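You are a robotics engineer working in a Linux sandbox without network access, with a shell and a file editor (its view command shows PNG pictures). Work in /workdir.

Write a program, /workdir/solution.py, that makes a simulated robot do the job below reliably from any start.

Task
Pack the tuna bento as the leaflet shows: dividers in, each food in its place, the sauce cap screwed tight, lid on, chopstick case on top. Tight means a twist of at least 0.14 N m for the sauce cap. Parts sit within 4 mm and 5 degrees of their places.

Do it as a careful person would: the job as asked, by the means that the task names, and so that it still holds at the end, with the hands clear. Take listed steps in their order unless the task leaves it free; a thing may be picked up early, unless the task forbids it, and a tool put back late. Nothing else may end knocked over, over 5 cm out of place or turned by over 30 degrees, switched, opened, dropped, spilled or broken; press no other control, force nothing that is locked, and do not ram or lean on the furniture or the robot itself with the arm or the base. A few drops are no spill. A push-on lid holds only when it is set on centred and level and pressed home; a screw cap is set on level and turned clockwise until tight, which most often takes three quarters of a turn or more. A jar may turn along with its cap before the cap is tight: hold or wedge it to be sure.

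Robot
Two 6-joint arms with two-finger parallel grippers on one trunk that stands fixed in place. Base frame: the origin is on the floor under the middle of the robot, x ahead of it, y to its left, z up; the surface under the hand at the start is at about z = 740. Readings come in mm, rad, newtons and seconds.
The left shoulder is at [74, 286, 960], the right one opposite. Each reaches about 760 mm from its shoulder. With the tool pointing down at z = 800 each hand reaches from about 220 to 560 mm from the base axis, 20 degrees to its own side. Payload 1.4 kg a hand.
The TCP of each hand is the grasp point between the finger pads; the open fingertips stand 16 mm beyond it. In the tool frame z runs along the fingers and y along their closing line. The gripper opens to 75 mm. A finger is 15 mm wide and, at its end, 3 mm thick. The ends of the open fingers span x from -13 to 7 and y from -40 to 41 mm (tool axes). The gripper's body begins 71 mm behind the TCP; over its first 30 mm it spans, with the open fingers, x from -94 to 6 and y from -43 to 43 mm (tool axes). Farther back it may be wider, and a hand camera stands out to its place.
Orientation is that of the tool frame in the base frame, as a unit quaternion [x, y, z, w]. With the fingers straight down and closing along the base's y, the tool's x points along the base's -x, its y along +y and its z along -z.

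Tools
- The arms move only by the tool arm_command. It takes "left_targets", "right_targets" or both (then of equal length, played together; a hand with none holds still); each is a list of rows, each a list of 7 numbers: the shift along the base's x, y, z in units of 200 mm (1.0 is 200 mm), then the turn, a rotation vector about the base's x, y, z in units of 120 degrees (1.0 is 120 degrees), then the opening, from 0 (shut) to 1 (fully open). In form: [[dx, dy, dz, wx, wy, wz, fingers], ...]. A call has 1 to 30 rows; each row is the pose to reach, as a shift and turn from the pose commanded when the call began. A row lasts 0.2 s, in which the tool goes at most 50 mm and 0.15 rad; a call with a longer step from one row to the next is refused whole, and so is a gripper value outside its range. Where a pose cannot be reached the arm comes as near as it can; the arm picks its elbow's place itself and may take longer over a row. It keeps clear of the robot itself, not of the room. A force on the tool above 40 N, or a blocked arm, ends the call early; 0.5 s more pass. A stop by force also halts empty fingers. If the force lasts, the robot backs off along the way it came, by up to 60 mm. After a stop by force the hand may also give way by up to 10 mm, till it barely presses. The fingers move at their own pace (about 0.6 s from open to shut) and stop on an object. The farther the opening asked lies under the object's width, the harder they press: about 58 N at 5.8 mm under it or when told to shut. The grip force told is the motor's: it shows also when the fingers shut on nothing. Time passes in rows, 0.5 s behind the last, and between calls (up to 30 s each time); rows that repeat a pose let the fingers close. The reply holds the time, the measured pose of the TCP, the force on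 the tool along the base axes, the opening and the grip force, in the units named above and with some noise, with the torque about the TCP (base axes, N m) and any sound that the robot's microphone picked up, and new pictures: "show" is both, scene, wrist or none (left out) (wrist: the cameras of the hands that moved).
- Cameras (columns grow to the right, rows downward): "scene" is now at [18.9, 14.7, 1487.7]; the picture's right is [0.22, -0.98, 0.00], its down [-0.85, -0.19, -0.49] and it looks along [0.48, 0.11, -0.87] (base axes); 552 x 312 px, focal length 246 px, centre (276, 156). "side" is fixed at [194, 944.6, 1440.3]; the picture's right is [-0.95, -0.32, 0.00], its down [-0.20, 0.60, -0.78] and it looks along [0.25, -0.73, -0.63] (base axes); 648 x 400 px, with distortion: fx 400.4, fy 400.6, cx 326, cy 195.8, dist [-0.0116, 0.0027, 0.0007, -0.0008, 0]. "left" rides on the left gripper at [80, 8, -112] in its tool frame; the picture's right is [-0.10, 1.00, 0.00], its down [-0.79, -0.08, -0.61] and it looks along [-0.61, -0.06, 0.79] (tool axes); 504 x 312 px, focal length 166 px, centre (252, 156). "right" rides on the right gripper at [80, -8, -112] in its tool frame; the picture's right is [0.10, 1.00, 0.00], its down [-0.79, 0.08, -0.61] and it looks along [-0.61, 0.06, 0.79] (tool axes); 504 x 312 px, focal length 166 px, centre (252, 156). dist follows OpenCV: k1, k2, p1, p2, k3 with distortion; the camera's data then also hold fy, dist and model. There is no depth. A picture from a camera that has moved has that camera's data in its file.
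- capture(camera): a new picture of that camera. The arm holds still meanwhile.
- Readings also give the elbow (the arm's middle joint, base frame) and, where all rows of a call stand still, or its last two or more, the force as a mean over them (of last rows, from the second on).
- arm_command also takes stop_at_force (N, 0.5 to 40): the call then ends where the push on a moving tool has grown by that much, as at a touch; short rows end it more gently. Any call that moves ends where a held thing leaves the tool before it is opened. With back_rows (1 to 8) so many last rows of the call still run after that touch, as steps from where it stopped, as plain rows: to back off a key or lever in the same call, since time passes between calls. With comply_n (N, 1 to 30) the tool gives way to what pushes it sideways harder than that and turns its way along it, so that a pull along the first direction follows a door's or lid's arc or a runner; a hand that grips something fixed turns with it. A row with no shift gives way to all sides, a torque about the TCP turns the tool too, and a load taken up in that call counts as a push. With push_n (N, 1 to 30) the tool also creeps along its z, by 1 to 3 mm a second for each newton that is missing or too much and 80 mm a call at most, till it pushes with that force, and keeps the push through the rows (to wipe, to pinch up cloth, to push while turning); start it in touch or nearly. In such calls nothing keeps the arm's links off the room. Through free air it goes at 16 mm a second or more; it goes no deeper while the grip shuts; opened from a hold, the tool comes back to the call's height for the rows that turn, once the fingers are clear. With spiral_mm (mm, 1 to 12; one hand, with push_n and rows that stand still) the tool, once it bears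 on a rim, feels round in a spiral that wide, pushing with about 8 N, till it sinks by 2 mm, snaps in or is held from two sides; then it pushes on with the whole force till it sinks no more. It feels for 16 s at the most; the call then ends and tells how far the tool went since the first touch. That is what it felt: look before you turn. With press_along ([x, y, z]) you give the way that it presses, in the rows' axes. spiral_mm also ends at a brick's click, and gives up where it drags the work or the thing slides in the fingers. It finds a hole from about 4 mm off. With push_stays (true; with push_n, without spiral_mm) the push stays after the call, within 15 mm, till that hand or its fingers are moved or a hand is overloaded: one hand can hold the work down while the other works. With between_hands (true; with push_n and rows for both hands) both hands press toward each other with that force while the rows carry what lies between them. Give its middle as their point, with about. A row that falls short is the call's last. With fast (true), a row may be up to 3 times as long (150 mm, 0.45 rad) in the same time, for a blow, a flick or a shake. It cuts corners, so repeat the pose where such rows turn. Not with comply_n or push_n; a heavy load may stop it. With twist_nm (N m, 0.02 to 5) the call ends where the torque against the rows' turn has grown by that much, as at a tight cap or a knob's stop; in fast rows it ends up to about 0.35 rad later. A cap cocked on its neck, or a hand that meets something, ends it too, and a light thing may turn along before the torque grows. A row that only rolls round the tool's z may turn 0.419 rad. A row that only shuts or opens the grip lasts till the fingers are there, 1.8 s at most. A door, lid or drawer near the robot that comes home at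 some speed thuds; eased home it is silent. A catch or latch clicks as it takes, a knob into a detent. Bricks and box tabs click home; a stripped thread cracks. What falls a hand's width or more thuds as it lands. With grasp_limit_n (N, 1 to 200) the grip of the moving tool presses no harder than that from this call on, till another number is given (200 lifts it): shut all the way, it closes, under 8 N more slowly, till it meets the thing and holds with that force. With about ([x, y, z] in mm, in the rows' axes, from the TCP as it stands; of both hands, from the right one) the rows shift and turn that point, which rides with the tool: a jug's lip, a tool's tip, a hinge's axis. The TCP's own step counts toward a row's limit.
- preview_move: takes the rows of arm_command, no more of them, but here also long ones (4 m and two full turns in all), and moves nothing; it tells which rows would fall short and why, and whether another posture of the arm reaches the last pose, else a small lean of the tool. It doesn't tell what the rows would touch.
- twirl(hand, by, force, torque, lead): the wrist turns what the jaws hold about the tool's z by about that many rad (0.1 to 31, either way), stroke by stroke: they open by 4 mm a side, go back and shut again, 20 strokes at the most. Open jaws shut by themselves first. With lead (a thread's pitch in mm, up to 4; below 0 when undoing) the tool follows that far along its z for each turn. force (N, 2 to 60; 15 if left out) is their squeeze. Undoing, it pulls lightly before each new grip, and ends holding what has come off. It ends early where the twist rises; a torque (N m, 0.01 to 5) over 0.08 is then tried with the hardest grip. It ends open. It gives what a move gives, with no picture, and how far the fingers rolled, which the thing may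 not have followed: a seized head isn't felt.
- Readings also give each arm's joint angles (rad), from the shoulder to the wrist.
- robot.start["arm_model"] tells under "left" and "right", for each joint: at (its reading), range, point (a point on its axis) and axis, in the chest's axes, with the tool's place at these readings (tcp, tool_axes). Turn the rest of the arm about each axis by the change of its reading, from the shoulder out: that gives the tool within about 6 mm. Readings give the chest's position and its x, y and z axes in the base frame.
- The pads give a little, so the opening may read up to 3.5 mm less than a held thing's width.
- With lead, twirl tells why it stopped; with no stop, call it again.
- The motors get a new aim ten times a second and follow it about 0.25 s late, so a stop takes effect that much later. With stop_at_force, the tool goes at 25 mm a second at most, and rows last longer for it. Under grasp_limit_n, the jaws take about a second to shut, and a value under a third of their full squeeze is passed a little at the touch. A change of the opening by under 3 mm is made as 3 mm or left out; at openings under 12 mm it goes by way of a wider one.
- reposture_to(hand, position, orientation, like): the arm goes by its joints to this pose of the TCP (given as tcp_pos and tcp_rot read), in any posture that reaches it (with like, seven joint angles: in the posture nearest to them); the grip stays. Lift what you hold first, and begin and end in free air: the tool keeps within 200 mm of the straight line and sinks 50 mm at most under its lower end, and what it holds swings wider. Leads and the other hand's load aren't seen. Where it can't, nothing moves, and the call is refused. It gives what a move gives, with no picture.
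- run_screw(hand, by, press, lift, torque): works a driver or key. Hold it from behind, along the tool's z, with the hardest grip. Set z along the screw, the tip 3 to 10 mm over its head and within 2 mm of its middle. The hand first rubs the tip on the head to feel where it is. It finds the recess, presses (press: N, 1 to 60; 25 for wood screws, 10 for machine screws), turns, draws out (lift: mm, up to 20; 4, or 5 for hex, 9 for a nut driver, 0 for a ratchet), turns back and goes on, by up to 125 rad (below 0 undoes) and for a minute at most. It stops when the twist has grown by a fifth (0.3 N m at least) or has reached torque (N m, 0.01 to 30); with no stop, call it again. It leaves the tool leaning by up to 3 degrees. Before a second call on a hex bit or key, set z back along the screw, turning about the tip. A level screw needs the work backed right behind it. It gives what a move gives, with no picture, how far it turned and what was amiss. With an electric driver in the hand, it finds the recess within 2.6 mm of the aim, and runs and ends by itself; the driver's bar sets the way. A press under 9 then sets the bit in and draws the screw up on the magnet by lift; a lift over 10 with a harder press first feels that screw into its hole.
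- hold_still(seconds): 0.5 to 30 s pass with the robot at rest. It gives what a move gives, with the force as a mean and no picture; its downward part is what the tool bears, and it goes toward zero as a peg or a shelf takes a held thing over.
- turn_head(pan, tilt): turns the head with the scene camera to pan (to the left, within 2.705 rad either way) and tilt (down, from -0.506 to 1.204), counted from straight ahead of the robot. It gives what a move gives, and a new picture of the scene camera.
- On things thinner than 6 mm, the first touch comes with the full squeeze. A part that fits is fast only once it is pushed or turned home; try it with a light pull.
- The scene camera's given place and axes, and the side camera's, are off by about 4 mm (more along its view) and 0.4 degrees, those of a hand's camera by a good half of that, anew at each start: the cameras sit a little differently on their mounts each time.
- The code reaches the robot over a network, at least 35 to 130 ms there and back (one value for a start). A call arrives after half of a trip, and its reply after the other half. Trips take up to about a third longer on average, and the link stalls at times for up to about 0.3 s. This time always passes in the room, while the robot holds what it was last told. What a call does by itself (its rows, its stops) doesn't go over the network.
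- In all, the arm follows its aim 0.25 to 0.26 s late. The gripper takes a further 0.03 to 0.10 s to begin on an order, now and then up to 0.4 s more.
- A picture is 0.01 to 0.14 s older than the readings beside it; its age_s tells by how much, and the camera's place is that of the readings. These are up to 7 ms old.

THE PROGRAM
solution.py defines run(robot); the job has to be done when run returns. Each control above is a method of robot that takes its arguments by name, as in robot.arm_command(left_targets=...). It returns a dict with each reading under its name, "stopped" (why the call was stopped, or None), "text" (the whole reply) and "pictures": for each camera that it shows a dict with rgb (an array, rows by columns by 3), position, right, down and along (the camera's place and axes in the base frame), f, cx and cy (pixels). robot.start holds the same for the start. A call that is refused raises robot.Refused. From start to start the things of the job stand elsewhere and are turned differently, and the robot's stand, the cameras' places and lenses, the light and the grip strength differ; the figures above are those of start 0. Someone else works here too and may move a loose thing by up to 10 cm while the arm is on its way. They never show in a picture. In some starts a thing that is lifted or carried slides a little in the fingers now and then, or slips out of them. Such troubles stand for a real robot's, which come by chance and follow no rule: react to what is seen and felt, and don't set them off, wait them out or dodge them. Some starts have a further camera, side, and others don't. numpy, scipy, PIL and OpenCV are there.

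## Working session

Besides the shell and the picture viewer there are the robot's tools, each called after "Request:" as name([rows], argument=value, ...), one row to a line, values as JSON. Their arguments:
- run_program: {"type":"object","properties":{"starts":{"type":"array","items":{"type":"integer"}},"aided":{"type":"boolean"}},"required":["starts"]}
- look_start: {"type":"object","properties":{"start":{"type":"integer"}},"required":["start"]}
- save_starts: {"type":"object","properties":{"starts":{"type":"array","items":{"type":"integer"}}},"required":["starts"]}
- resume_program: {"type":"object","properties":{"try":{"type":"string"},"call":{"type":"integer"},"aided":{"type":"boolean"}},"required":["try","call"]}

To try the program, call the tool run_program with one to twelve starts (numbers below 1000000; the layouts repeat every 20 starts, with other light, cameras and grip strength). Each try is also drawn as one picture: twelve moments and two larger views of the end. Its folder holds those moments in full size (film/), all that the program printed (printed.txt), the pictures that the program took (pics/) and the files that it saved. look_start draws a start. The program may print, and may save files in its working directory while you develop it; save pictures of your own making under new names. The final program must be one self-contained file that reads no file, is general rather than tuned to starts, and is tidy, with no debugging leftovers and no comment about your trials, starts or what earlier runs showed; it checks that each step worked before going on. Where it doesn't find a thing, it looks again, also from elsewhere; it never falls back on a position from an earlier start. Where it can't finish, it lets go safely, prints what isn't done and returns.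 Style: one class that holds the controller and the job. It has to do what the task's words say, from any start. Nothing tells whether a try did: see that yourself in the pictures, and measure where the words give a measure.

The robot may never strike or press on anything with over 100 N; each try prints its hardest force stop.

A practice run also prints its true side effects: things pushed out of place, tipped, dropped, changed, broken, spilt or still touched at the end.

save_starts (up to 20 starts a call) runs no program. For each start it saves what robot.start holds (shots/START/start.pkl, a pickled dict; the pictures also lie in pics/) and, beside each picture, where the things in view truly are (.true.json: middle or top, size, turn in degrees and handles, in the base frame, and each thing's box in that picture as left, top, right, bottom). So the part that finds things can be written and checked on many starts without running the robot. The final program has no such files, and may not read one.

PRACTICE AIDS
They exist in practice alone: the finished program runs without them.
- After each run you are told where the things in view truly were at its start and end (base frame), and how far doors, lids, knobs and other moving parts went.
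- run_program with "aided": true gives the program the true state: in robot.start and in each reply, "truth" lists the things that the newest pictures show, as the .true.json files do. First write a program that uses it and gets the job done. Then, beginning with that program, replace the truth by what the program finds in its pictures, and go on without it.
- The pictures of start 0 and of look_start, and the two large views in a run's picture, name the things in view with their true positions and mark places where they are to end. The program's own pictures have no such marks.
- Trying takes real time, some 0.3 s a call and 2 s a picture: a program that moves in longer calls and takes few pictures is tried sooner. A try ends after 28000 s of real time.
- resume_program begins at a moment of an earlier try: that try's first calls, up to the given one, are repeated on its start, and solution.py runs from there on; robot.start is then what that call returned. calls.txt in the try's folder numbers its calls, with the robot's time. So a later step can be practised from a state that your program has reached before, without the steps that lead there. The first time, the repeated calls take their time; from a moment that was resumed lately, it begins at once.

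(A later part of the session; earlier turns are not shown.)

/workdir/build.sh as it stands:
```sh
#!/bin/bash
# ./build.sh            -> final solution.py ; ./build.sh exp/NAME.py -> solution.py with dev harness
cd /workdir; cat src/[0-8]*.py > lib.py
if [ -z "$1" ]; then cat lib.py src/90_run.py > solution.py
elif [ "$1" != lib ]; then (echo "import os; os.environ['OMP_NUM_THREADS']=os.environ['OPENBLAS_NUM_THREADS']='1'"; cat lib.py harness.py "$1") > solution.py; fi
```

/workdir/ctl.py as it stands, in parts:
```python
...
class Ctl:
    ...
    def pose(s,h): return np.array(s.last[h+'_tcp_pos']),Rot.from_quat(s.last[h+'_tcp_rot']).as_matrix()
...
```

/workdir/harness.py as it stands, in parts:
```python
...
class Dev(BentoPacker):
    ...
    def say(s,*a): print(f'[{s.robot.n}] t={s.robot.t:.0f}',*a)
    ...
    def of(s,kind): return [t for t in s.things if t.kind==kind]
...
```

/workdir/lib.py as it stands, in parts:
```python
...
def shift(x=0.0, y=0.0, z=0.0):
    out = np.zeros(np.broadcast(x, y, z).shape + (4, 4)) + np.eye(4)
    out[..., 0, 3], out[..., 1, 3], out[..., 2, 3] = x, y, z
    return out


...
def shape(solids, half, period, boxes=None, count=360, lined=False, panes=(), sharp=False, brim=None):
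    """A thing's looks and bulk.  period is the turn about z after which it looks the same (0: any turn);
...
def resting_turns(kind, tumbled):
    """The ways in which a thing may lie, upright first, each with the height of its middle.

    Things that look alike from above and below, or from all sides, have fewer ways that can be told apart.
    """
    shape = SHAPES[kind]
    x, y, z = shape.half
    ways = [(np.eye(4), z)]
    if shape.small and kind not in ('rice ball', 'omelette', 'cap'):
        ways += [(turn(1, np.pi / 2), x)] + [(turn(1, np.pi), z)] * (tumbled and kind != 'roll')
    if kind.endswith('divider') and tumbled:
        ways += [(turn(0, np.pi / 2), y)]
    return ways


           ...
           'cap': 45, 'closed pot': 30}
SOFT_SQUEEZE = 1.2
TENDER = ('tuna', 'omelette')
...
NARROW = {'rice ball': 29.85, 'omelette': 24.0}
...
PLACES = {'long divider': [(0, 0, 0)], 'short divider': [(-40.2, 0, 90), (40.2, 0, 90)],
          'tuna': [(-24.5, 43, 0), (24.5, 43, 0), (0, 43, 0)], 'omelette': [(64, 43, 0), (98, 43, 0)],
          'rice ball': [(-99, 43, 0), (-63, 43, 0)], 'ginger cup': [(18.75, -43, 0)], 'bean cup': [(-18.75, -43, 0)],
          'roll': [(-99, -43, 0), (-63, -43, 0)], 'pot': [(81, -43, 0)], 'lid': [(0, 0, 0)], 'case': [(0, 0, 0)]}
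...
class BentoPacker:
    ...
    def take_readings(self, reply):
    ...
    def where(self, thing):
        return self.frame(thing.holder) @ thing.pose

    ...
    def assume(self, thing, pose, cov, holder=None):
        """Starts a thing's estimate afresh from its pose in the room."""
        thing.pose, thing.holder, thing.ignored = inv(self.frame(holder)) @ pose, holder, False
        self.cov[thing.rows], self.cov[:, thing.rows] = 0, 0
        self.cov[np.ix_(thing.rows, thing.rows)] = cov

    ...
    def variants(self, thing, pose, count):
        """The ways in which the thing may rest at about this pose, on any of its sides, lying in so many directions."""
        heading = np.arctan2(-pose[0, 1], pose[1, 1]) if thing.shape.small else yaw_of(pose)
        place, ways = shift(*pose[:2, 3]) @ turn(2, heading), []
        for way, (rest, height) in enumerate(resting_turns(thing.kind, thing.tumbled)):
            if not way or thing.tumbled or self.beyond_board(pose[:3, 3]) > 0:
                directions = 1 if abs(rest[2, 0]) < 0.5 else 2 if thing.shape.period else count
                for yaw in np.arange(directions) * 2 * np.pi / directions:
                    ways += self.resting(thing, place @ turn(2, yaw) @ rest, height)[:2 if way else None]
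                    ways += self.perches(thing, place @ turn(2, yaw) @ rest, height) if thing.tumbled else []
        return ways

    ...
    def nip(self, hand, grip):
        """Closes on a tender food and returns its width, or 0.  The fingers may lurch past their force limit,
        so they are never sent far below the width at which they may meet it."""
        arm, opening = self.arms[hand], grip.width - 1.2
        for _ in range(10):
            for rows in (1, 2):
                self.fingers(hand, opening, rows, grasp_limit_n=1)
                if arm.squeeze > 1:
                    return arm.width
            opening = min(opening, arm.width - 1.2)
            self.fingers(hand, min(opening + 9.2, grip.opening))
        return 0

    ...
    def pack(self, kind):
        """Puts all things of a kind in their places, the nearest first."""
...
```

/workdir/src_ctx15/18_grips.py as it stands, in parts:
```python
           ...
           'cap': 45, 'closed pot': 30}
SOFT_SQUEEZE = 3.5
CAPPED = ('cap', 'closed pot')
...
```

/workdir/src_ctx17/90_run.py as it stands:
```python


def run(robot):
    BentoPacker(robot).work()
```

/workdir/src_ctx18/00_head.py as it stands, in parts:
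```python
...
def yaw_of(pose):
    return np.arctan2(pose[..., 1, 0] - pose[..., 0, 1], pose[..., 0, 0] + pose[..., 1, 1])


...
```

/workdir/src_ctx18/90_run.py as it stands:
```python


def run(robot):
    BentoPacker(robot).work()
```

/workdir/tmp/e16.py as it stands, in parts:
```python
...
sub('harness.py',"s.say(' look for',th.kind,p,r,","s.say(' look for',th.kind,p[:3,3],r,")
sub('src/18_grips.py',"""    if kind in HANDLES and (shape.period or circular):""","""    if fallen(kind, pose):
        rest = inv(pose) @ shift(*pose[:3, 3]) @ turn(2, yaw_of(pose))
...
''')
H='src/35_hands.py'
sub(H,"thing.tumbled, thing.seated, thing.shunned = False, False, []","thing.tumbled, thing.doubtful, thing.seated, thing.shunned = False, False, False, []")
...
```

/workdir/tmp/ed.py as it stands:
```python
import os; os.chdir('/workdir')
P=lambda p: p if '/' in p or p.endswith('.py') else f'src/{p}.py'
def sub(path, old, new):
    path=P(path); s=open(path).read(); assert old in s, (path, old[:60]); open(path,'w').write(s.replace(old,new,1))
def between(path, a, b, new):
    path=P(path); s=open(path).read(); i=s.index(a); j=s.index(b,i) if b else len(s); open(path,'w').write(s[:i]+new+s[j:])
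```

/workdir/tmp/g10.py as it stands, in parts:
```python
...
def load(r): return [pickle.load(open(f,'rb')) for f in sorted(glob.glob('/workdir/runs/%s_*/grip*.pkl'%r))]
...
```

```bash
cd /workdir && sed -n 330,640p src/40_job.py
```

```text
            if stops == 2:
                return True
            if now > -0.3:
                self.fingers('right', 50)
                self.approach('left', turned(-0.8))
                if not self.hold_pot():
                    break
        return False

    # ------------------------------------------------------------ getting things within reach

    def stand(self, thing):
        """Moves a small thing to the board near the left hand: upright if that can be done, else half way there or
        as it lies.  Returns whether a hand could take it."""
        upward = lambda: resting_frame(thing.shape, self.where(thing))[:3, 2]
        aims = [(np.eye(3)[2], False, 0)] + [(np.eye(3)[0], False, 0)] * bool(upward()[2] < -0.5)
        best, bound = None, 22
        for up, rough, extra in aims + [(upward(), True, 1 if upward()[2] > 0.5 else 6)]:
            goals = self.stands(thing, up)
            for hand in SIDE if bound > 4 or not rough else ():
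                way = self.plan(hand, thing, goals, rough, bound - extra)
                if way is not None:
                    best, bound = (way, up), way.cost + extra
        if best is not None:
            way, up = best
            unsure = thing.kind == 'tuna' and abs(upward()[2]) < 0.5
            self.pick(thing, way)
            ways = [self.plan(way.hand, thing, self.stands(thing, each)) for each in (up, upward())]
            self.set_down(way.hand, (ways[0] or ways[1] or way).goal)
            if unsure:
                thing.doubtful = thing.tumbled = True
        return best is not None

    def stage(self, thing):
        """Brings a small thing within easy reach, or else a neighbour that is in the hand's way."""
        apart = lambda other: norm((self.where(other) - self.where(thing))[:3, 3])
        loose = [other for other in self.known([thing]) if other.shape.small and not other.seated and apart(other) < 80]
        if not any(self.stand(each) for each in [thing] + sorted(loose, key=apart)):
            thing.doubtful = thing.holder not in SIDE
            raise RuntimeError(f'no hand can take the {thing.kind}')

    def unload(self, hand):
        """Puts down what the hand holds at a free spot, or else where it was taken."""
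        thing = self.held(hand)
        if thing is None or thing.shape.small and self.stand(thing):
            return
        way = None
        if not (thing.shape.small or thing is self.box or hand == 'right' or fallen(thing.kind, self.where(thing))):
            poses, costs = self.sidings(thing, [])
            way = self.plan(hand, thing, either_way(poses, costs))
        self.set_down(hand, thing.origin if way is None else way.goal)

    def shove(self, thing, poses, costs):
        """Carries a large thing to one of these poses."""
        goals = either_way(poses, costs)
        way = self.plan('left', thing, goals, True)
        if way is None:
            thing.doubtful = thing.holder not in SIDE
            raise RuntimeError(f'the {thing.kind} cannot be moved')
        self.pick(thing, way)
        self.set_down('left', (self.plan('left', thing, goals) or way).goal)

    def raise_fallen(self, divider):
        """A fallen divider can only be taken by its edges.  The right hand does that and hands it over, for which
        the tool's y has to point to the divider's top.  If need be, the left hand first lays it ready."""
        pose = self.where(divider)
        if divider.holder != 'right':
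            goals = lambda grip: (pose[None], np.inf if grip.held[2, 1] < 0 else 0)
            way = self.plan('right', divider, goals, bound=3 + 3 * divider.tries)
            if way is None:
                divider.tries += 1
                poses, costs = self.sidings(divider, [])
                poses, costs = np.r_[poses, poses @ turn(2, np.pi)] @ shift(z=-14.5), np.r_[costs, costs]
                tools = poses @ shift(62, 0, np.array([[14], [70]])) @ FLIP
                costs = 3 * costs + self.awkwardness('right', tools).sum(0).clip(0, 20)
                lying = turn(2, np.arctan2(*pose[:2, 2])) @ shift(*-pose[:3, 3]) @ pose
                return self.shove(divider, poses @ shift(z=abs(pose[2, :3]) @ divider.shape.half - 2.5) @ lying, costs)
            self.pick(divider, way)
        return self.hand_over(divider)

    def hand_over(self, divider):
        """The right hand holds the divider out about upright, and the left one takes it from above by its other half."""
        anchors, figures = handles(divider.kind, np.eye(4))
        pose = min(grip_poses(anchors, figures, np.zeros((len(anchors), 5)))[0],
                   key=lambda pose: (pose @ CAMERA_MOUNT['left'])[0, 3] * inv(divider.pose)[0, 3])
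        x, y, yaw, roll = grid(np.arange(270, 451, 30), np.arange(-90, 151, 30), np.arange(36) * np.pi / 18, [-0.35, 0, 0.35])
        spots = shift(x, y, BOARD_Z + 150) @ turn(2, yaw) @ turn(0, roll)
        costs = abs(roll) + 2 * self.in_box(carry(spots, corner_points(divider.shape, 60))).any(1)
        for back in (0, 100):
            costs += self.awkwardness('left', backed(spots @ pose, back))
            costs += self.awkwardness('right', spots @ inv(divider.pose) @ shift(z=-0.6 * back))
        if np.isinf(costs.min()):
            self.unload('right')
            raise RuntimeError(f'the {divider.kind} cannot be handed over')
        spot = spots[np.argmin(costs)]
        self.reach('right', spot @ inv(divider.pose))
        self.reach('left', backed(spot @ pose, 100), 25)
        self.loosen(divider, 2, 2, 0.02, 0.02)
        grip = SimpleNamespace(pose=pose, held=pose, width=5, opening=25)
        try:
            self.take(divider, SimpleNamespace(hand='left', grip=grip))
        except RuntimeError:
            self.withdraw('left', 90)
            raise
        self.fingers('right', 55)
        self.slide('right', self.tool('right') @ shift(z=-60))
        self.withdraw('left', 40)
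        self.arms['left'].lifted = self.tool('left')
        self.loosen(divider, 3, 2, 0.04, 0.01)
        self.look_at_load('left')

    def place_box(self):
        """One step towards having the box where the left hand reaches all of it; True once it is there."""
        self.unload('left')
        self.clear_doubts([self.box, self.lid, self.case])
        poses = self.flat_poses(self.box, np.arange(-150, 360, 15))
        poses = np.r_[[self.where(self.box)], poses[norm(poses[:, :2, 3] - [60, 300], axis=1) < 490]]
        points, movable = self.footprint(self.box, poses), [self.lid, self.case]
        room = distances(points, self.solids([self.box] + movable, floor=False)).min(1)
        in_way = np.array([distances(points, [(self.where(thing), thing.shape.half, 0)]).min(1) < 10 for thing in movable])
        costs = self.box_costs(poses) + (self.beyond_board(points).max(1) + 5).clip(0) / 12
        costs[0], in_way[:, 0] = costs[0] - 1.2 + 20 * (tilt_of(poses[0]) > 2.2 * DEG), False
        costs[1:] += (np.where(room > 22, (35 - room).clip(0) / 15, np.inf) + [1.0, 0.6] @ in_way)[1:]
        options = []
        for k in np.argsort(costs)[:25]:
            if all(costs[k] < option[0] for option in options):
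                extra, taken = self.clearing(poses[k], [thing for thing, hit in zip(movable, in_way[:, k]) if hit])
                options.append((costs[k] + 0.4 * extra, k, taken))
        _, best, taken = min(options, key=lambda option: option[0])
        if len(taken) > 1:
            thing, _ = taken.pop(1)
            self.shove(thing, *self.sidings(thing, taken))
        elif best:
            good = (costs < costs[best] + 0.5) & ~in_way.any(0) & (np.arange(len(poses)) > 0)
            self.shove(self.box, poses[good], 3 * (costs[good] - costs[best]))
        self.box_cost = self.box_costs(poses[best][None])[0]
        return not best

    def drag_box(self):
        """Slides the box with its contents back into easier reach, if there is a free way."""
        box, start = self.box, self.where(self.box)
        x, y, yaw = grid(np.arange(-120, 121, 15), np.arange(-120, 121, 15), np.arange(-4, 5) * 0.2)
        on_way = lambda share, k: shift(share * x[k], share * y[k]) @ start @ turn(2, share * yaw[k])
        poses, solids = on_way(1, slice(None)), self.solids([box], floor=False)
        costs = self.box_costs(poses) + (self.beyond_board(self.footprint(box, poses)).max(1) + 5).clip(0) / 12
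        costs += 0.004 * np.hypot(x, y) + 0.5 * abs(yaw)
        now = self.box_costs(start[None])[0]
        some = np.flatnonzero(costs < now - 0.5)
        needed = min(distances(self.footprint(box, start), solids).min() - 1, 12)
        for share in (1, 0.75, 0.5, 0.25):
            some = some[distances(self.footprint(box, on_way(share, some)), solids).min(1) > needed]
        way = self.plan('left', box, lambda grip: (poses[some], 3 * costs[some]), True) if len(some) else None
        if way is not None:
            self.take(box, way)
            self.slide('left', self.over('left', way.goal, None, 1), 30)
            self.leave('left', way.goal)
        self.box_cost = self.box_costs(self.where(box)[None])[0]

    def face_fan(self):
        """Turns the box's frame so that its front is the wall with the gold fan."""
        x, z = grid(np.r_[-12:13:4, -60:-39:4, 40:61:4], np.arange(-2, 11, 3))
        towards = np.sign((inv(self.box.pose) @ [60, 300, 0, 1])[1])
        points = carry(self.box.pose, np.c_[x, np.full(len(x), 88.5 * towards), z])
        tools, shows = self.outlooks('left', points, (810, 930), 30000)
        eyes = (tools @ CAMERA_MOUNT['left'])[:, :3, 3]
        rays = eyes - points.mean(0)
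        worth = shows.all(1) * towards * (rays @ self.box.pose[:3, 1]) / norm(rays, axis=1)**2
        for k in np.argsort(-worth)[:min(60, (worth > 0).sum())]:
            clear = self.clearance(tools[k], self.bulk('left', 75)) > 20
            if clear and not hidden(eyes[k], points, self.blocks(without=[self.box])).any():
                self.reach('left', tools[k], 75)
                view = self.look('left', [self.box])
                pixels = project(view, carry(inv(self.camera(view)), points))
                if look_up(view, pixels)[1].mean() > 0.9:
                    gold = cv2.remap(view.colour, *pixels.T[:, None].astype(np.float32), cv2.INTER_LINEAR)[0, :, 1]
                    fan = np.median(gold[abs(x) < 20]) - np.median(gold[abs(x) > 20]) > 25
                    self.front = turn(2, np.pi * (fan == (towards > 0)))
                    return True
        return False

    # ------------------------------------------------------------ the job

    def clear_doubts(self, needed):
        """Finds the needed things, and then whatever else the hands might run into unawares."""
        for thing in needed:
            self.locate(thing)
        for thing in self.things:
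            if not thing.ignored:
                with suppress(RuntimeError):
                    self.locate(thing)

    def fetch(self, thing):
        """Takes the thing with the left hand, fit for its place; or else brings it nearer and returns None.
        One that has failed to go in twice is put down and taken anew."""
        for hand in SIDE:
            if self.held(hand) is not thing or thing.misses > 1:
                self.unload(hand)
        self.clear_doubts([self.box, thing])
        strayed = self.box.shape.lined and self.box_costs(self.where(self.box)[None])[0] > self.box_cost + 1.5
        if strayed and (thing.shape.small or thing.holder != 'left'):
            self.unload('left')
            return self.drag_box()
        if thing in self.dividers and (thing.holder == 'right' or fallen(thing.kind, self.where(thing))):
            return self.raise_fallen(thing)
        bound = (2.5 if thing is self.lid else 5) + 3 * max(thing.tries - thing.shape.small, 0)
        way = self.plan('left', thing, self.seats(thing), not thing.shape.small, bound)
        thing.tries += way is None
        if way is not None and not thing.ambiguous:
            self.pick(thing, way)
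            thing.tries = 0
            return inv(self.where(self.box)) @ (self.plan('left', thing, self.seats(thing)) or way).goal
        if thing.shape.small:
            self.stage(thing)
        elif thing.holder == 'left' or thing not in self.dividers:
            self.shove(thing, *self.sidings(thing, []))
        else:
            thing.doubtful = thing.tumbled = thing.tries > 2
        return None

    def fill(self):
        """One step for the first of the things packed so far that isn't in its place; True once they all are."""
        self.clear_doubts([self.box] + self.packed)
        thing = next((thing for thing in self.packed if not self.sits(thing)), None)
        if thing in self.dividers and self.box.kind == 'divided box':
            self.square_up(thing)
            return False
        loose = thing and thing.holder == 'box' and not thing.ambiguous and (thing.shape.small or thing is self.case)
        if loose and (self.misfit(thing) < [7, 4, 10]).all():
            self.unload('left')
            self.inspect([thing])
        goal = self.fetch(thing) if thing and not self.sits(thing) else None
        if goal is not None:
            fit = {'long divider': self.slot_in, 'short divider': self.slot_in, 'lid': self.press_on, 'case': self.lay_on}
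            fit.get(thing.kind, self.lay_in)(thing, goal)
        return all(map(self.sits, self.packed))

    def attempt(self, name, step, *arguments):
        """Repeats a step until it reports success, backing off after each setback."""
        for _ in range(20):
            try:
                if step(*arguments):
                    return
            except RuntimeError as setback:
                print(f'{name}: {setback}')
                self.back_off()
        raise RuntimeError(f'{name} did not succeed')

    def back_off(self):
        """Lifts the hands off the work.  A large thing may have swung in the fingers, so it is lifted further."""
        for hand in SIDE:
            thing = self.held(hand)
            large = thing is not None and not thing.shape.small
            if self.tool(hand)[2, 3] < BOARD_Z + 85 + 30 * large:
                with suppress(RuntimeError):
                    self.withdraw(hand, HOVER + 35 * large)
                if large:
                    self.cov[np.ix_(thing.rows, thing.rows)] += 16 * self.arms[hand].sliding

    def pack(self, kind):
        """Puts all things of a kind in their places, the nearest first."""
        for x, y, yaw in PLACES[kind]:
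            free = [thing for thing in self.things if thing.kind == kind and thing.place is None]
            thing = max(free, key=lambda thing: -1e3 if thing.pose is None else self.where(thing)[1, 3] - self.where(thing)[0, 3])
            z = LID_Z if thing is self.lid else self.box_level() - BOARD_Z - 27.5 + thing.shape.half[2]
            thing.place = self.front @ shift(x, y, z) @ turn(2, yaw * DEG)
            self.packed.append(thing)
            self.attempt(f'placing the {kind}', self.fill)

    def check_over(self):
        self.inspect([thing for thing in self.packed if thing.shape.small and self.sits(thing)])
        return self.fill()

    def steps(self):
        """The leaflet's steps, each with what it achieves."""
        def packing(*kinds):
            return lambda: [self.pack(kind) for kind in kinds]

        return [('finding the things', self.survey),
                ('setting the box ready', lambda: self.attempt('moving the box', self.place_box)),
                ('fitting the dividers', packing('long divider', 'short divider')),
                ('finding the front of the box', lambda: self.attempt('looking for the fan', self.face_fan)),
                ('filling the back row', packing('tuna', 'omelette', 'rice ball')),
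                ('filling the front row', packing('ginger cup', 'bean cup', 'roll', 'pot')),
                ('screwing the cap tight', lambda: self.attempt('sealing the pot', self.seal_pot)),
                ('checking the filling', lambda: self.attempt('checking the filling', self.check_over)),
                ('pressing the lid on', packing('lid')),
                ('laying the chopstick case on top', packing('case'))]

    def clear_hands(self):
        """Puts down whatever is held and takes both hands away from the work."""
        for hand in SIDE:
            with suppress(RuntimeError, self.robot.Refused):
                self.unload(hand)
            with suppress(RuntimeError, self.robot.Refused):
                self.back_off()
                self.travel(hand, PARKED[hand], 75)

    def work(self):
        steps = self.steps()
        try:
            while steps:
                steps[0][1]()
                steps.pop(0)
            print('The bento is packed.')
        except Exception as trouble:
            print(f'Giving up: {trouble}. Not done: ' + '; '.join(name for name, _ in steps) + '.')
        self.clear_hands()
```

```bash
cd /workdir && cat src/25_track.py; sed -n 28,106p src/17_match.py; cat tmp/d2.py
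```

```text
    # ------------------------------------------------------------ seeing

    def view_of(self, camera, picture):
        view = make_view(picture)
        if camera in self.arms:
            arm = self.arms[camera]
            tool = view.pose @ inv(CAMERA_MOUNT[camera])
            arm.gaps.append((forward(camera, arm.q) - tool)[:3, 3])
            self.joints_moved(arm, inverse(camera, shift(*np.median(arm.gaps[-41:], 0)) @ tool))
            view.hand, view.q, view.slack = camera, arm.q, arm.slack
            mask_hand(view, arm.width)
        spots = np.c_[tuple(grid(np.linspace(-0.9, 0.9, 30), np.linspace(-0.95, 0.95, 70), [1]))] * BOARD_HALF
        board = shift(470, 80, BOARD_Z - 5) if self.board is None else self.board
        pixels, seen = look_up(view, project(view, carry(inv(self.camera(view)) @ board, spots)))
        balance = board_balance(pixels[seen])
        if balance is not None:
            self.gains.setdefault(camera, []).append(balance)
        self.blurs.setdefault(camera, []).append(2.15 - sharpness(picture['rgb']))
        rgb = sharpened(picture['rgb'], np.clip(3.2 * np.median(self.blurs[camera]), 0, 1.7))
        develop(view, rgb, np.median(self.gains.get(camera, [np.ones(3)])[-9:], 0))
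        return view

    def picture(self, hand):
        """A view from the hand's camera, taken again if the arm had not yet come to rest."""
        for _ in range(3):
            before = self.arms[hand].q
            view = self.view_of(hand, self.robot.capture(camera=hand)['pictures'][hand])
            if abs(view.q - before).max() < 0.01:
                break
        return view

    def camera(self, view):
        if view.hand is None:
            return view.pose
        errors = self.arms[view.hand].errors
        return true_tool(view.hand, view.q, view.slack, errors) @ true_mount(view.hand, errors)

    def frame(self, holder):
        """A thing's pose is kept in the frame of what holds it: a hand, the box, or None for the room."""
        return np.eye(4) if holder is None else self.where(self.box) if holder == 'box' else self.tool(holder)

    def where(self, thing):
        return self.frame(thing.holder) @ thing.pose

    def known(self, without=()):
        return [thing for thing in self.things if thing.pose is not None and thing not in without
                and (thing.holder != 'box' or self.box.pose is not None)]

    def blocks(self, frame=np.eye(4), without=()):
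        """The boxes that stand for all known things but these, in this frame."""
        known = self.known(without)
        into = [shift(*-thing.shape.boxes[:, 0].T) @ inv(self.where(thing)) @ frame for thing in known]
        return (np.concatenate(into + [np.zeros((0, 4, 4))]),
                np.concatenate([thing.shape.boxes[:, 1] for thing in known] + [np.zeros((0, 3))]))

    def spread(self, thing, pose, sideways, up, tilt, yaw):
        """Covariance in a thing's own frame, from spreads along and about the room's axes."""
        yaw = yaw if thing.shape.period or tilt_of(pose) > 1 else 0
        axes = np.kron(np.eye(2), pose[:3, :3])
        return axes.T @ np.diag(np.square([sideways, sideways, up, tilt, tilt, yaw])) @ axes

    def assume(self, thing, pose, cov, holder=None):
        """Starts a thing's estimate afresh from its pose in the room."""
        thing.pose, thing.holder, thing.ignored = inv(self.frame(holder)) @ pose, holder, False
        self.cov[thing.rows], self.cov[:, thing.rows] = 0, 0
        self.cov[np.ix_(thing.rows, thing.rows)] = cov

    def loosen(self, thing, sideways, up=0.0, tilt=0.0, yaw=0.0):
        self.cov[np.ix_(thing.rows, thing.rows)] += self.spread(thing, self.where(thing), sideways, up, tilt, yaw)

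    def expect(self, view, thing, change=np.zeros(84)):
        """The thing's pose in the camera's frame, and its slopes by the arms' errors, the box's pose and its own."""
        changes = change + np.vstack([np.zeros(84), 1e-5 * np.eye(84)])
        errors = {hand: arm.errors + changes[:, arm.rows] for hand, arm in self.arms.items()}
        camera = true_tool(view.hand, view.q, view.slack, errors[view.hand]) @ true_mount(view.hand, errors[view.hand])
        frame = np.eye(4)
        if thing.holder == 'box':
            frame = self.where(self.box) @ twist(changes[:, self.box.rows])
        elif thing.holder:
            arm = self.arms[thing.holder]
            frame = true_tool(thing.holder, arm.q, arm.slack, errors[thing.holder])
        poses = inv(camera) @ frame @ thing.pose @ twist(changes[:, 78:])
        return poses[0], untwist(inv(poses[0]) @ poses[1:]).T / 1e-5

    def fuse(self, view, thing, seen, info):
        """Kalman update with a pose seen by a hand's camera.  Returns how unlikely it was, or None if it is refused."""
        rows = np.r_[:78, thing.rows]
        ray, (depth, tilt) = inv(seen)[:3, 3], (0.5, 0.8) if thing.holder == view.hand else (0.05, 0.04)
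        shaded = thing.holder == 'box' and thing.shape.small and thing not in (self.pot, self.cap)
        noise = np.diag(np.square([1.5 if shaded else 0.15] * 3
                                  + [tilt if thing.shape.small else 0.2 / thing.shape.half.max()] * 3))
        noise[:3, :3] += np.outer(ray, ray) * depth**2 * thing.shape.small
        change = np.zeros(len(self.cov))
        for _ in range(3):
            expected, slopes = self.expect(view, thing, change[rows])
            news = untwist(inv(expected) @ seen) + slopes @ change[rows]
            shared = self.cov[:, rows] @ slopes.T
            narrowing = np.eye(6) + info @ (1.01 * slopes @ shared[rows] + noise)
            trust = np.linalg.solve(narrowing, info)
            change = shared @ trust @ news
        if news @ trust @ news > 35:
            return None
        self.cov = self.cov - shared @ trust @ shared.T
        self.cov = (self.cov + self.cov.T) / 2
        for arm in self.arms.values():
            arm.errors = arm.errors + change[arm.rows]
        for other in self.things:
            if other.pose is not None:
                other.pose = other.pose @ twist(change[other.rows])
        return news @ trust @ news + np.linalg.slogdet(narrowing)[1]

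    def observe(self, view, thing):
        """Looks for the thing where it is expected and takes in what the view shows.

        Returns how well the view bears the estimate out, or 0 if the thing isn't there.
        """
        rows, shape = np.r_[:78, thing.rows], looks(thing.kind, self.where(thing))
        pose, slopes = self.expect(view, thing)
        cov = slopes @ self.cov[np.ix_(rows, rows)] @ slopes.T
        blocks = self.blocks(self.camera(view), [thing])
        if thing.holder == view.hand and self.arms[view.hand].width > 18:
            view = SimpleNamespace(**{**vars(view), 'free': np.ones_like(view.free)})
        blur = np.sqrt(np.trace(cov[:3, :3]) + np.trace(cov[3:, 3:]) * shape.half.max()**2)
        start, _, share = search(view, shape, pose, cov, blocks, self.rng, int(np.clip(2 * np.log(blur), 0, 7)))
        if blur > 8:
            cov = cov * (8 / blur)**2 + np.diag(np.square([1.5] * 3 + [0.015] * 3))
        starts = [(start, (3, 2, 2) if shape.small or blur < 4 else (8, 5, 3, 2, 2))]
        starts += [(pose, (5, 3, 2, 2))] * (shape.small or shape.lined)
        starts += [(start, (16, 10, 6, 3, 2, 2))] * bool(shape.lined and blur > 12)
        seen, info, found = max((fit_edges(view, shape, each, 4 * cov, blocks, reaches) for each, reaches in starts),
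                                key=lambda fit: fit[2])
        self.stats = share, found, start, seen
        if shape.lined:
            needed = 0.25 if self.lid.holder == view.hand else 0.42
        else:
            needed = 0.55 if share < 0.2 else 0.4 if shape.small else 0.3
        fits = raw_side_fits(view, seen, blocks) if thing.kind == 'tuna' else 1
        if found < needed or fits < 0.3:
            return 0
        surprise = self.fuse(view, thing, seen, info)
        return 0 if surprise is None else found * fits * np.exp(-surprise / 70)

    def snapshot(self):
        return self.cov.copy(), [thing.pose for thing in self.things], [arm.errors.copy() for arm in self.arms.values()]

    def restore(self, cov, poses, errors):
        self.cov = cov.copy()
        for thing, pose in zip(self.things, poses):
            thing.pose = pose
        for arm, values in zip(self.arms.values(), errors):
            arm.errors = values.copy()

    def choose(self, views, thing, ways):
        """Keeps that one of the ways (pose, covariance) for the thing which the views bear out best, and tells how well.
        If none of them suits a dropped thing, it may lean on something."""
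        trials = [(0, self.snapshot())]
        strays = [(pose, cov + leaning(thing.shape)) for pose, cov in ways if thing.tumbled and thing.holder is None]
        for odds, some in ((1, ways), (0.75, strays)):
            for pose, cov in some * bool(max(trial[0] for trial in trials) < 0.5 * odds):
                self.assume(thing, pose, cov, thing.holder)
                likelihood = odds - 0.1 * tilt_of(pose) * (thing.tumbled and tilt_of(pose) > 1)
                trials.append((likelihood * np.mean([self.observe(view, thing) for view in views]), self.snapshot()))
                self.restore(*trials[0][1])
        merit, state = max(trials, key=lambda trial: trial[0])
        self.restore(*state)
        self.merits = [trial[0] for trial in trials]
        return merit

    def shown(self, view, thing):
        """The share of the thing's outline that ought to show in the view."""
        camera = self.camera(view)
        points = carry(inv(camera) @ self.where(thing), corner_points(thing.shape) * [1, 1, 0] + [0, 0, thing.shape.half[2]])
        free = look_up(view, project(view, points))[1] & (points[:, 2] > 30)
        return np.mean(free & ~hidden(np.zeros(3), points, self.blocks(camera, [thing])))


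def looks(kind, pose):
    """A divider that has fallen over shows a red side instead of mirroring the board."""
    return SHAPES['fallen ' + kind if fallen(kind, pose) else kind]


def leaning(shape):
    """The further covariance of a thing that has been dropped, and may lean on anything."""
    turns = np.minimum(8 / np.sqrt(shape.half @ shape.half - shape.half**2), 0.35) * [1, 1, shape.period > 0]
    return np.diag(np.square([5, 5, 5, *turns]))


def slots_fit(view, kind, pose):
    """How much better a divider's slots show where this pose has them than along its other edge."""
    slots, edge = ([-40.2, 40.2], 1) if kind == 'long divider' else ([0], -1)
    side, slot, off, x, z = grid([edge, -edge], slots, np.arange(-5, 6), [-8, 0, 8], [5, 8, 11])
    pixels = project(view, carry(pose, np.c_[slot + off + x, 0 * x, side * z])).astype(np.float32)
    colour = cv2.remap(view.colour, *pixels.T[:, None], cv2.INTER_LINEAR).reshape(2, -1, 11, 3, 3, 3).mean(4)
    steps = norm(np.diff(colour, axis=3), axis=4).min(3).max(2)
    return (steps[0] - steps[1]) @ look_up(view, pixels)[1].reshape(2, len(slots), -1).all((0, 2))


def outline_share(view, shape, pose, blocks):
    """The share of the shape's edges that the picture shows at this pose (camera frame)."""
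    _, pixels, normal, materials, crease = edge_points(view, shape, pose, blocks)
    if len(pixels) < 8:
        return 0.0
    by_contrast = shape is SHAPES['lid'] or np.mean(materials[:, 0] == MATERIALS.index('seared')) > 0.75
    return np.mean(find_edges(view, shape, pixels, normal, materials, crease, 2, by_contrast)[1] > 0)


def raw_side_fits(view, pose, blocks):
    """How well the picture agrees, from 0 to 1, with which broad face of a tuna slice at this pose is the red one."""
    facing = -unit(pose[:3, 3]) @ pose[:3, 2]
    points = carry(pose, np.c_[tuple(grid(np.linspace(-7, 7, 6), np.linspace(-16, 16, 7), 8 * np.sign(facing)))])
    pixels = project(view, points).astype(np.float32)
    pixels = pixels[look_up(view, pixels)[1] & ~hidden(np.zeros(3), points, blocks)]
    if len(pixels) < 20:
        return 1.0
    rgb = cv2.remap(view.colour, *pixels.T[:, None], cv2.INTER_LINEAR)[0] @ inv(OPPONENT).T
    redness = np.quantile(colour_features(rgb.clip(0)) @ [0, 1, -1], 0.7) - 1 - 6 * abs(facing)
    return 1 - np.clip(-np.sign(facing) * redness / 4, 0, 1) * np.clip(3 * abs(facing) - 0.6, 0, 1)


def matches(sights, shape, rest, ground, count):
    """Places and yaws at which the shape's top, turned by `rest`, matches the pictures best.

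    ground is a grid of points, CELL apart, at the height of that top.
    """
    cells, points = ground.shape[:2], ground.reshape(-1, 3).astype(np.float32)
    upward = (shape.normal[shape.face] @ rest[2, :3]).clip(0)
    materials = np.unique(shape.material[shape.face[upward > 0.3]])
    maps, weights = np.zeros((len(materials), len(points)), np.float32), 1e-4
    for view, to_camera, _ in sights:
        seen = carry(to_camera.astype(np.float32), points)
        bins, free = look_up(view, project(view, seen))
        weight = free * (seen[:, 2] > 30) * (view.f / norm(seen, axis=1))**2 * (unit(seen) @ to_camera[:3, 2])**4
        maps, weights = maps + LIKENESS[materials[:, None], bins] * weight, weights + weight
    maps = ((maps - 1e-4) / weights).astype(np.float32).reshape(-1, *cells)
    maps -= np.array([cv2.GaussianBlur(each, (0, 0), 30 / CELL) for each in maps])
    reach = int(norm(shape.half) / CELL) + 1
    span = shape.period if rest[2, 2]**2 > 0.5 else 2 * np.pi
    best, best_yaw = np.full(cells, -np.inf), np.zeros(cells)
    for yaw in np.arange(0, span + 1e-3, min(0.5, 6 / shape.half.max())):
        spots = (carry(turn(2, yaw) @ rest, shape.points)[:, :2] / CELL).round().astype(int) + reach
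        score = 0
        for material, likeness in zip(materials, maps):
            kernel = np.zeros((2 * reach + 1,) * 2, np.float32)
            np.add.at(kernel, tuple(spots.T), upward * (shape.material[shape.face] == material) * shape.patch)
            score = score + cv2.filter2D(likeness, -1, kernel, borderType=cv2.BORDER_CONSTANT)
        best_yaw[score > best], best = yaw, np.maximum(best, score)
    found = []
    while len(found) < count and best.max() > 0:
        cell = np.unravel_index(best.argmax(), cells)
        found.append(shift(*ground[cell][:2]) @ turn(2, best_yaw[cell]) @ rest)
        best[norm(ground - ground[cell], axis=2) < 24] = 0
    return found


"""d2.py RUN_S:STATE:FROM:kind:n1,n2,n3 -> look_for on recorded views"""
import sys,time; sys.path.insert(0,'/workdir/tmp')
from rp import *
m=module(); os.makedirs('/workdir/tmp/rp',exist_ok=True); os.chdir('/workdir/tmp/rp')
for a in sys.argv[1:]:
    run,state,first,kind,ns,at=a.split(':'); run='/workdir/runs/'+run.replace('_','_start'); r=Replay(run,9999); s=m.Dev(r); s.quiet=True
    s.load(f'{run}/{state}.state'); ns=[int(n) for n in ns.split(',')]; at=np.array([float(v) for v in at.split(',')]); V=[]
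    th=min([t for t in s.things if t.kind.startswith(kind)],key=lambda t:np.linalg.norm(s.where(t)[:2,3]-at)); th.tumbled=th.doubtful=True
    if state=='box': [s.forget(t) for t in s.dividers if t is not th]
    for n in range(int(first),max(ns)+1):
        if n not in r.calls: continue
        s.robot.n=n
        if 'left_joint angles' in r.calls[n][3] and n not in r.files: s.take_readings(r.calls[n][3])
        if n in r.files and n>=ns[0]-8:
            v=s.view_of(*r.picture(n)); s.take_bearings(v)
            if n in ns: V.append(v)
    s.views_round=lambda t,p,rad:(V,np.r_[at-rad,at+rad]); s.say=lambda *a:None; t0=time.time()
    ok=s.look_for(th,s.where(th),30); P=s.where(th) if th.pose is not None else np.eye(4)
    print(a,'merit %.2f'%ok,P[:3,3].round(0),'yaw %.0f tilt %.0f'%(m.yaw_of(P)/m.DEG,m.tilt_of(P)/m.DEG),'top',P[:3,2].round(2),np.round(s.merits,2).round(2).tolist(),'%.0fs'%(time.time()-t0))
    if m.fallen(th.kind,P): print('  slots',[round(float(m.slots_fit(v,th.kind,np.linalg.inv(s.camera(v))@P))) for v in V])
```

```bash
cd /workdir && cp -r src src_ctx19 && cat > tmp/e1.py <<'E'
from ed import *
sub('35_hands', """        so they are never sent far below the width at which they may meet it.\"\"\"""",
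"""        so they are never sent far below the width at which they may meet it.  A bare touch is tried again.\"\"\"""")
sub('35_hands', "if arm.squeeze > 1:", "if arm.squeeze > (1.2 if arm.width < opening + 0.75 else 2.3):")
sub('18_grips', "SOFT_SQUEEZE = 1.2", "SOFT_SQUEEZE = 3.5")
sub('17_match', "if kind.endswith('divider') and tumbled:", "if tumbled and (kind.endswith('divider') or kind in NARROW):")
sub('27_find', "heading = np.arctan2(-pose[0, 1], pose[1, 1]) if thing.shape.small else yaw_of(pose)",
 "heading = np.arctan2(-pose[0, 1], pose[1, 1]) if thing.shape.small and abs(pose[2, 1]) < 0.8 else yaw_of(pose)")
E
(cd tmp && python e1.py) && grep -n 'def yaw_of' -A3 src/00_head.py; grep -n 'def tilt_of' -A3 src/00_head.py; cat tmp/rp.py | head -30; ./build.sh exp/j1.py; sed -n '641,660p' runs/057_start626/calls.txt | grep capture; sed -n '683,688p;718,723p' runs/057_start626/calls.txt | grep capture
```

```text
59:def yaw_of(pose):
60-    return np.arctan2(pose[..., 1, 0] - pose[..., 0, 1], pose[..., 0, 0] + pose[..., 1, 1])
61-
62-
63:def tilt_of(pose):
64-    return np.arccos(np.clip(pose[..., 2, 2], -1, 1))
65-
66-
"""replay(run, phase, until): re-runs the dev build on a try's recorded replies; returns the packer at that call"""
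import os,sys,pickle,glob,json,importlib.util,cv2,numpy as np
os.environ['OMP_NUM_THREADS']=os.environ['OPENBLAS_NUM_THREADS']='1'
def stream(path):
    f=open(path,'rb')
    while True:
        try: yield pickle.load(f)
        except Exception: return
class Stop(BaseException): pass
def module(path='/workdir/solution.py'):
    spec=importlib.util.spec_from_file_location('sol',path); m=importlib.util.module_from_spec(spec); sys.modules['sol']=m; spec.loader.exec_module(m); return m
class Replay:
    class Refused(Exception): pass
    def __init__(s,run,until):
        s.run=run; s.until=until; s.calls={c[0]:c for c in stream(run+'/calls.pkl')}; s.n=0
        s.start=s.calls[0][3] if 0 in s.calls else pickle.load(open('/workdir/shots/%s/start.pkl'%run.split('start')[-1],'rb')); s.files={}
        for cam in('left','right','scene'):
            F=sorted([f for f in glob.glob(f'{run}/pics/*_{cam}.png') if '/000_' not in f],key=lambda f:int(f.split('/')[-1].split('_')[0]))
            N=[n for n,name,kw,r in s.calls.values() if kw.get('camera')==cam or(name=='turn_head' and cam=='scene')]
            s.files.update({n:(cam,f) for n,f in zip(N[::-1],F[::-1])})
    def picture(s,n):
        cam,f=s.files[n]; j=json.load(open(f[:-3]+'json')); j['rgb']=cv2.imread(f)[...,::-1].copy(); return cam,j
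    def __getattr__(s,name):
        def call(**kw):
            s.n+=1
            if s.n>s.until: raise Stop
            if s.n not in s.calls: raise s.Refused('recorded')
            _,was,_,r=s.calls[s.n]; r=dict(r)
            if was!=name: print('DIVERGED at',s.n,was,name); raise Stop
            if s.n in s.files: cam,j=s.picture(s.n); r['pictures']={cam:j}
644 1106.1 s capture
646 1110.3 s capture
648 1113.5 s capture
650 1117.6 s capture
652 1122.5 s capture
654 1126.0 s capture
656 1132.1 s capture
658 1138.6 s capture
660 1142.1 s capture
683 1199.8 s capture
685 1205.2 s capture
687 1208.3 s capture
718 1286.3 s capture
720 1294.1 s capture
722 1297.0 s capture
```

```bash
cd /workdir && python tmp/d2.py 057_626:omelette:540:rice:644,646:445,127 057_626:omelette:540:rice:654,656:464,125 057_626:omelette:540:rice:685,687:460,144  057_626:omelette:540:rice:720,722:460,128 057_626:omelette:540:rice:567,569:695,28 2>&1 | cut -c1-330; grep -n 'slipped' -A6 runs/052_*/log.txt runs/057_*/log.txt | grep 'look for rice\|look for omel' | cut -c1-140
```

```text
057_626:omelette:540:rice:644,646:445,127 merit 0.38 [462. 133. 774.] yaw 1 tilt 90 top [ 0. -1. -0.] [0.0, 0.0, 0.38] 1s
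057_626:omelette:540:rice:654,656:464,125 merit 0.45 [460. 132. 774.] yaw 96 tilt 90 top [ 1.   0.1 -0. ] [0.0, 0.0, 0.45] 1s
[687] t=0  see divided box  FAILED 0.34 0.38
057_626:omelette:540:rice:685,687:460,144 merit 0.42 [461. 132. 774.] yaw 95 tilt 90 top [1.  0.1 0. ] [0.0, 0.0, 0.42] 1s
057_626:omelette:540:rice:720,722:460,128 merit 0.45 [462. 134. 774.] yaw 96 tilt 90 top [1.  0.1 0. ] [0.0, 0.0, 0.45] 1s
057_626:omelette:540:rice:567,569:695,28 merit 0.59 [684.  31. 760.] yaw 64 tilt 13 top [ 0.2 -0.1  1. ] [0.0, 0.4, 0.56, 0.59, 0.16, 0.0] 3s
runs/052_start601/log.txt-139-[516] t=847  look for rice ball [517.2  20.3 764.5] 30 from 511 0.51 tilt 0
runs/052_start606/log.txt-115-[578] t=1008  look for rice ball [669.9  41.7 764.5] 30 from 573 0.61 tilt 20
runs/052_start606/log.txt-133-[706] t=1183  look for rice ball [667.4  46.7 764.5] 30 from 701 0.61 tilt 19
runs/057_start626/log.txt-116-[569] t=1009  look for rice ball [694.9  27.6 764.5] 30 from 565 0.60 tilt 13
runs/057_start626/log.txt-128-[646] t=1110  look for rice ball [445.  126.9 764.5] 30 from 642 0.00 
runs/057_start626/log.txt-131-[656] t=1132  look for rice ball [463.8 125.1 764.6] 30 from 652 0.14 tilt 0
runs/057_start628/log.txt-102-[597] t=1026  look for omelette [429.3 -62.9 761. ] 30 from 589 0.59 tilt 0
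runs/057_start635/log.txt-135-[651] t=1173  look for rice ball [691.7  12.9 764.5] 30 from 646 0.65 tilt 0
```

```bash
cd /workdir && caps(){ sed -n "$2,$3p" runs/${1/_/_start}/calls.txt | grep capture | cut -d' ' -f1 | tail -2 | paste -sd,; }; python tmp/d2.py 052_601:omelette:500:rice:$(caps 052_601 511 516):517,20 052_606:omelette:560:rice:$(caps 052_606 573 578):670,42 057_628:tuna:482:omel:$(caps 057_628 589 597):429,-63 057_635:omelette:630:rice:$(caps 057_635 646 651):692,13 2>&1 | cut -c1-330
cat > exp/j2.py <<'E'
def experiment(s):
    s.load('/workdir/runs/057_start626/omelette.state'); s.quiet=True
    for a in s.arms.values(): a.command=None
    s.take_readings(s.robot.start)
    th=max(s.of('rice ball'),key=lambda t:s.where(t)[1,3]); s.assume(th,shift(445,127,764.5),np.eye(6)); th.doubtful=th.tumbled=True
    s.say('=====','rice'); s.setbacks=s.sweeps=0; PLACES['rice ball']=PLACES['rice ball'][:1]; s.pack('rice ball')
E
./build.sh exp/j2.py
```

```text
052_601:omelette:500:rice:513,516:517,20 merit 0.51 [538.  10. 765.] yaw 79 tilt 0 top [-0.  0.  1.] [0.0, 0.51, 0.12] 1s
052_606:omelette:560:rice:575,578:670,42 merit 0.61 [672.  41. 762.] yaw 99 tilt 20 top [ 0.3 -0.   0.9] [0.0, 0.61, 0.6, 0.18, 0.11] 2s
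057_628:tuna:482:omel:596,597:429,-63 merit 0.59 [431. -62. 761.] yaw -2 tilt 0 top [ 0. -0.  1.] [0.0, 0.59, 0.0] 1s
057_635:omelette:630:rice:648,651:692,13 merit 0.65 [698.  26. 755.] yaw 51 tilt 0 top [-0.  0.  1.] [0.0, 0.65, 0.0, 0.58, 0.13] 2s
```

Request:
resume_program(try="057_start626", call=641)

```text
start 626: the program ran to its end; ended at 1238 s after 93 calls; force stops 0; side effects: none; picture: runs/062_start626/film.png
truly, at the start (base frame, mm): bento box middle [565.0, 139.0, 777.0], turned -91.0 degrees; long divider middle [438.0, 140.0, 767.0], turned -91.0 degrees; bento lid middle [603.0, 518.0, 761.0], turned 32.0 degrees; short divider middle [400.0, 140.0, 767.0], turned -91.0 degrees; short divider middle [362.0, 141.0, 767.0], turned -91.0 degrees; rice ball middle [677.0, -285.0, 760.0], turned -68.0 degrees; omelette slice middle [496.0, -279.0, 761.0], turned -54.0 degrees; cucumber roll middle [488.0, -116.0, 762.0], turned -118.0 degrees; rice ball middle [694.0, 53.0, 754.0], turned 68.0 degrees; omelette slice middle [603.0, -273.0, 761.0], turned 148.0 degrees; cucumber roll middle [309.0, -259.0, 755.0], turned 85.0 degrees; seared tuna slice middle [501.0, -53.0, 758.0], turned -125.0 degrees; seared tuna slice middle [614.0, -195.0, 758.0], turned 66.0 degrees; seared tuna slice middle [546.0, -171.0, 758.0], turned -4.0 degrees; bean cup middle [358.0, -192.0, 763.0], turned -67.0 degrees; ginger cup middle [400.0, -262.0, 763.0], turned -169.0 degrees
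truly, at the end (base frame, mm): bento box middle [465.0, 422.0, 777.0], turned -76.0 degrees; long divider middle [465.0, 423.0, 777.0], turned -76.0 degrees; bento lid middle [419.0, 720.0, 751.0], turned 90.0 degrees; short divider middle [455.0, 462.0, 777.0], turned 14.0 degrees; short divider middle [475.0, 384.0, 777.0], turned 14.0 degrees; rice ball middle [678.0, -285.0, 760.0], turned -69.0 degrees; omelette slice middle [522.0, 372.0, 771.0], turned -76.0 degrees; cucumber roll middle [488.0, -116.0, 762.0], turned -118.0 degrees; rice ball middle [482.0, 526.0, 774.0], turned -75.0 degrees; omelette slice middle [530.0, 339.0, 771.0], turned -76.0 degrees; cucumber roll middle [309.0, -259.0, 755.0], turned 85.0 degrees; seared tuna slice middle [499.0, 457.0, 768.0], turned 105.0 degrees; seared tuna slice middle [504.0, 435.0, 768.0], turned 105.0 degrees; seared tuna slice middle [511.0, 411.0, 768.0], turned -75.0 degrees; bean cup middle [358.0, -192.0, 763.0], turned -67.0 degrees; ginger cup middle [400.0, -262.0, 763.0], turned -169.0 degrees
[93] t=1238 done tuna  real 154 cpu 11
```

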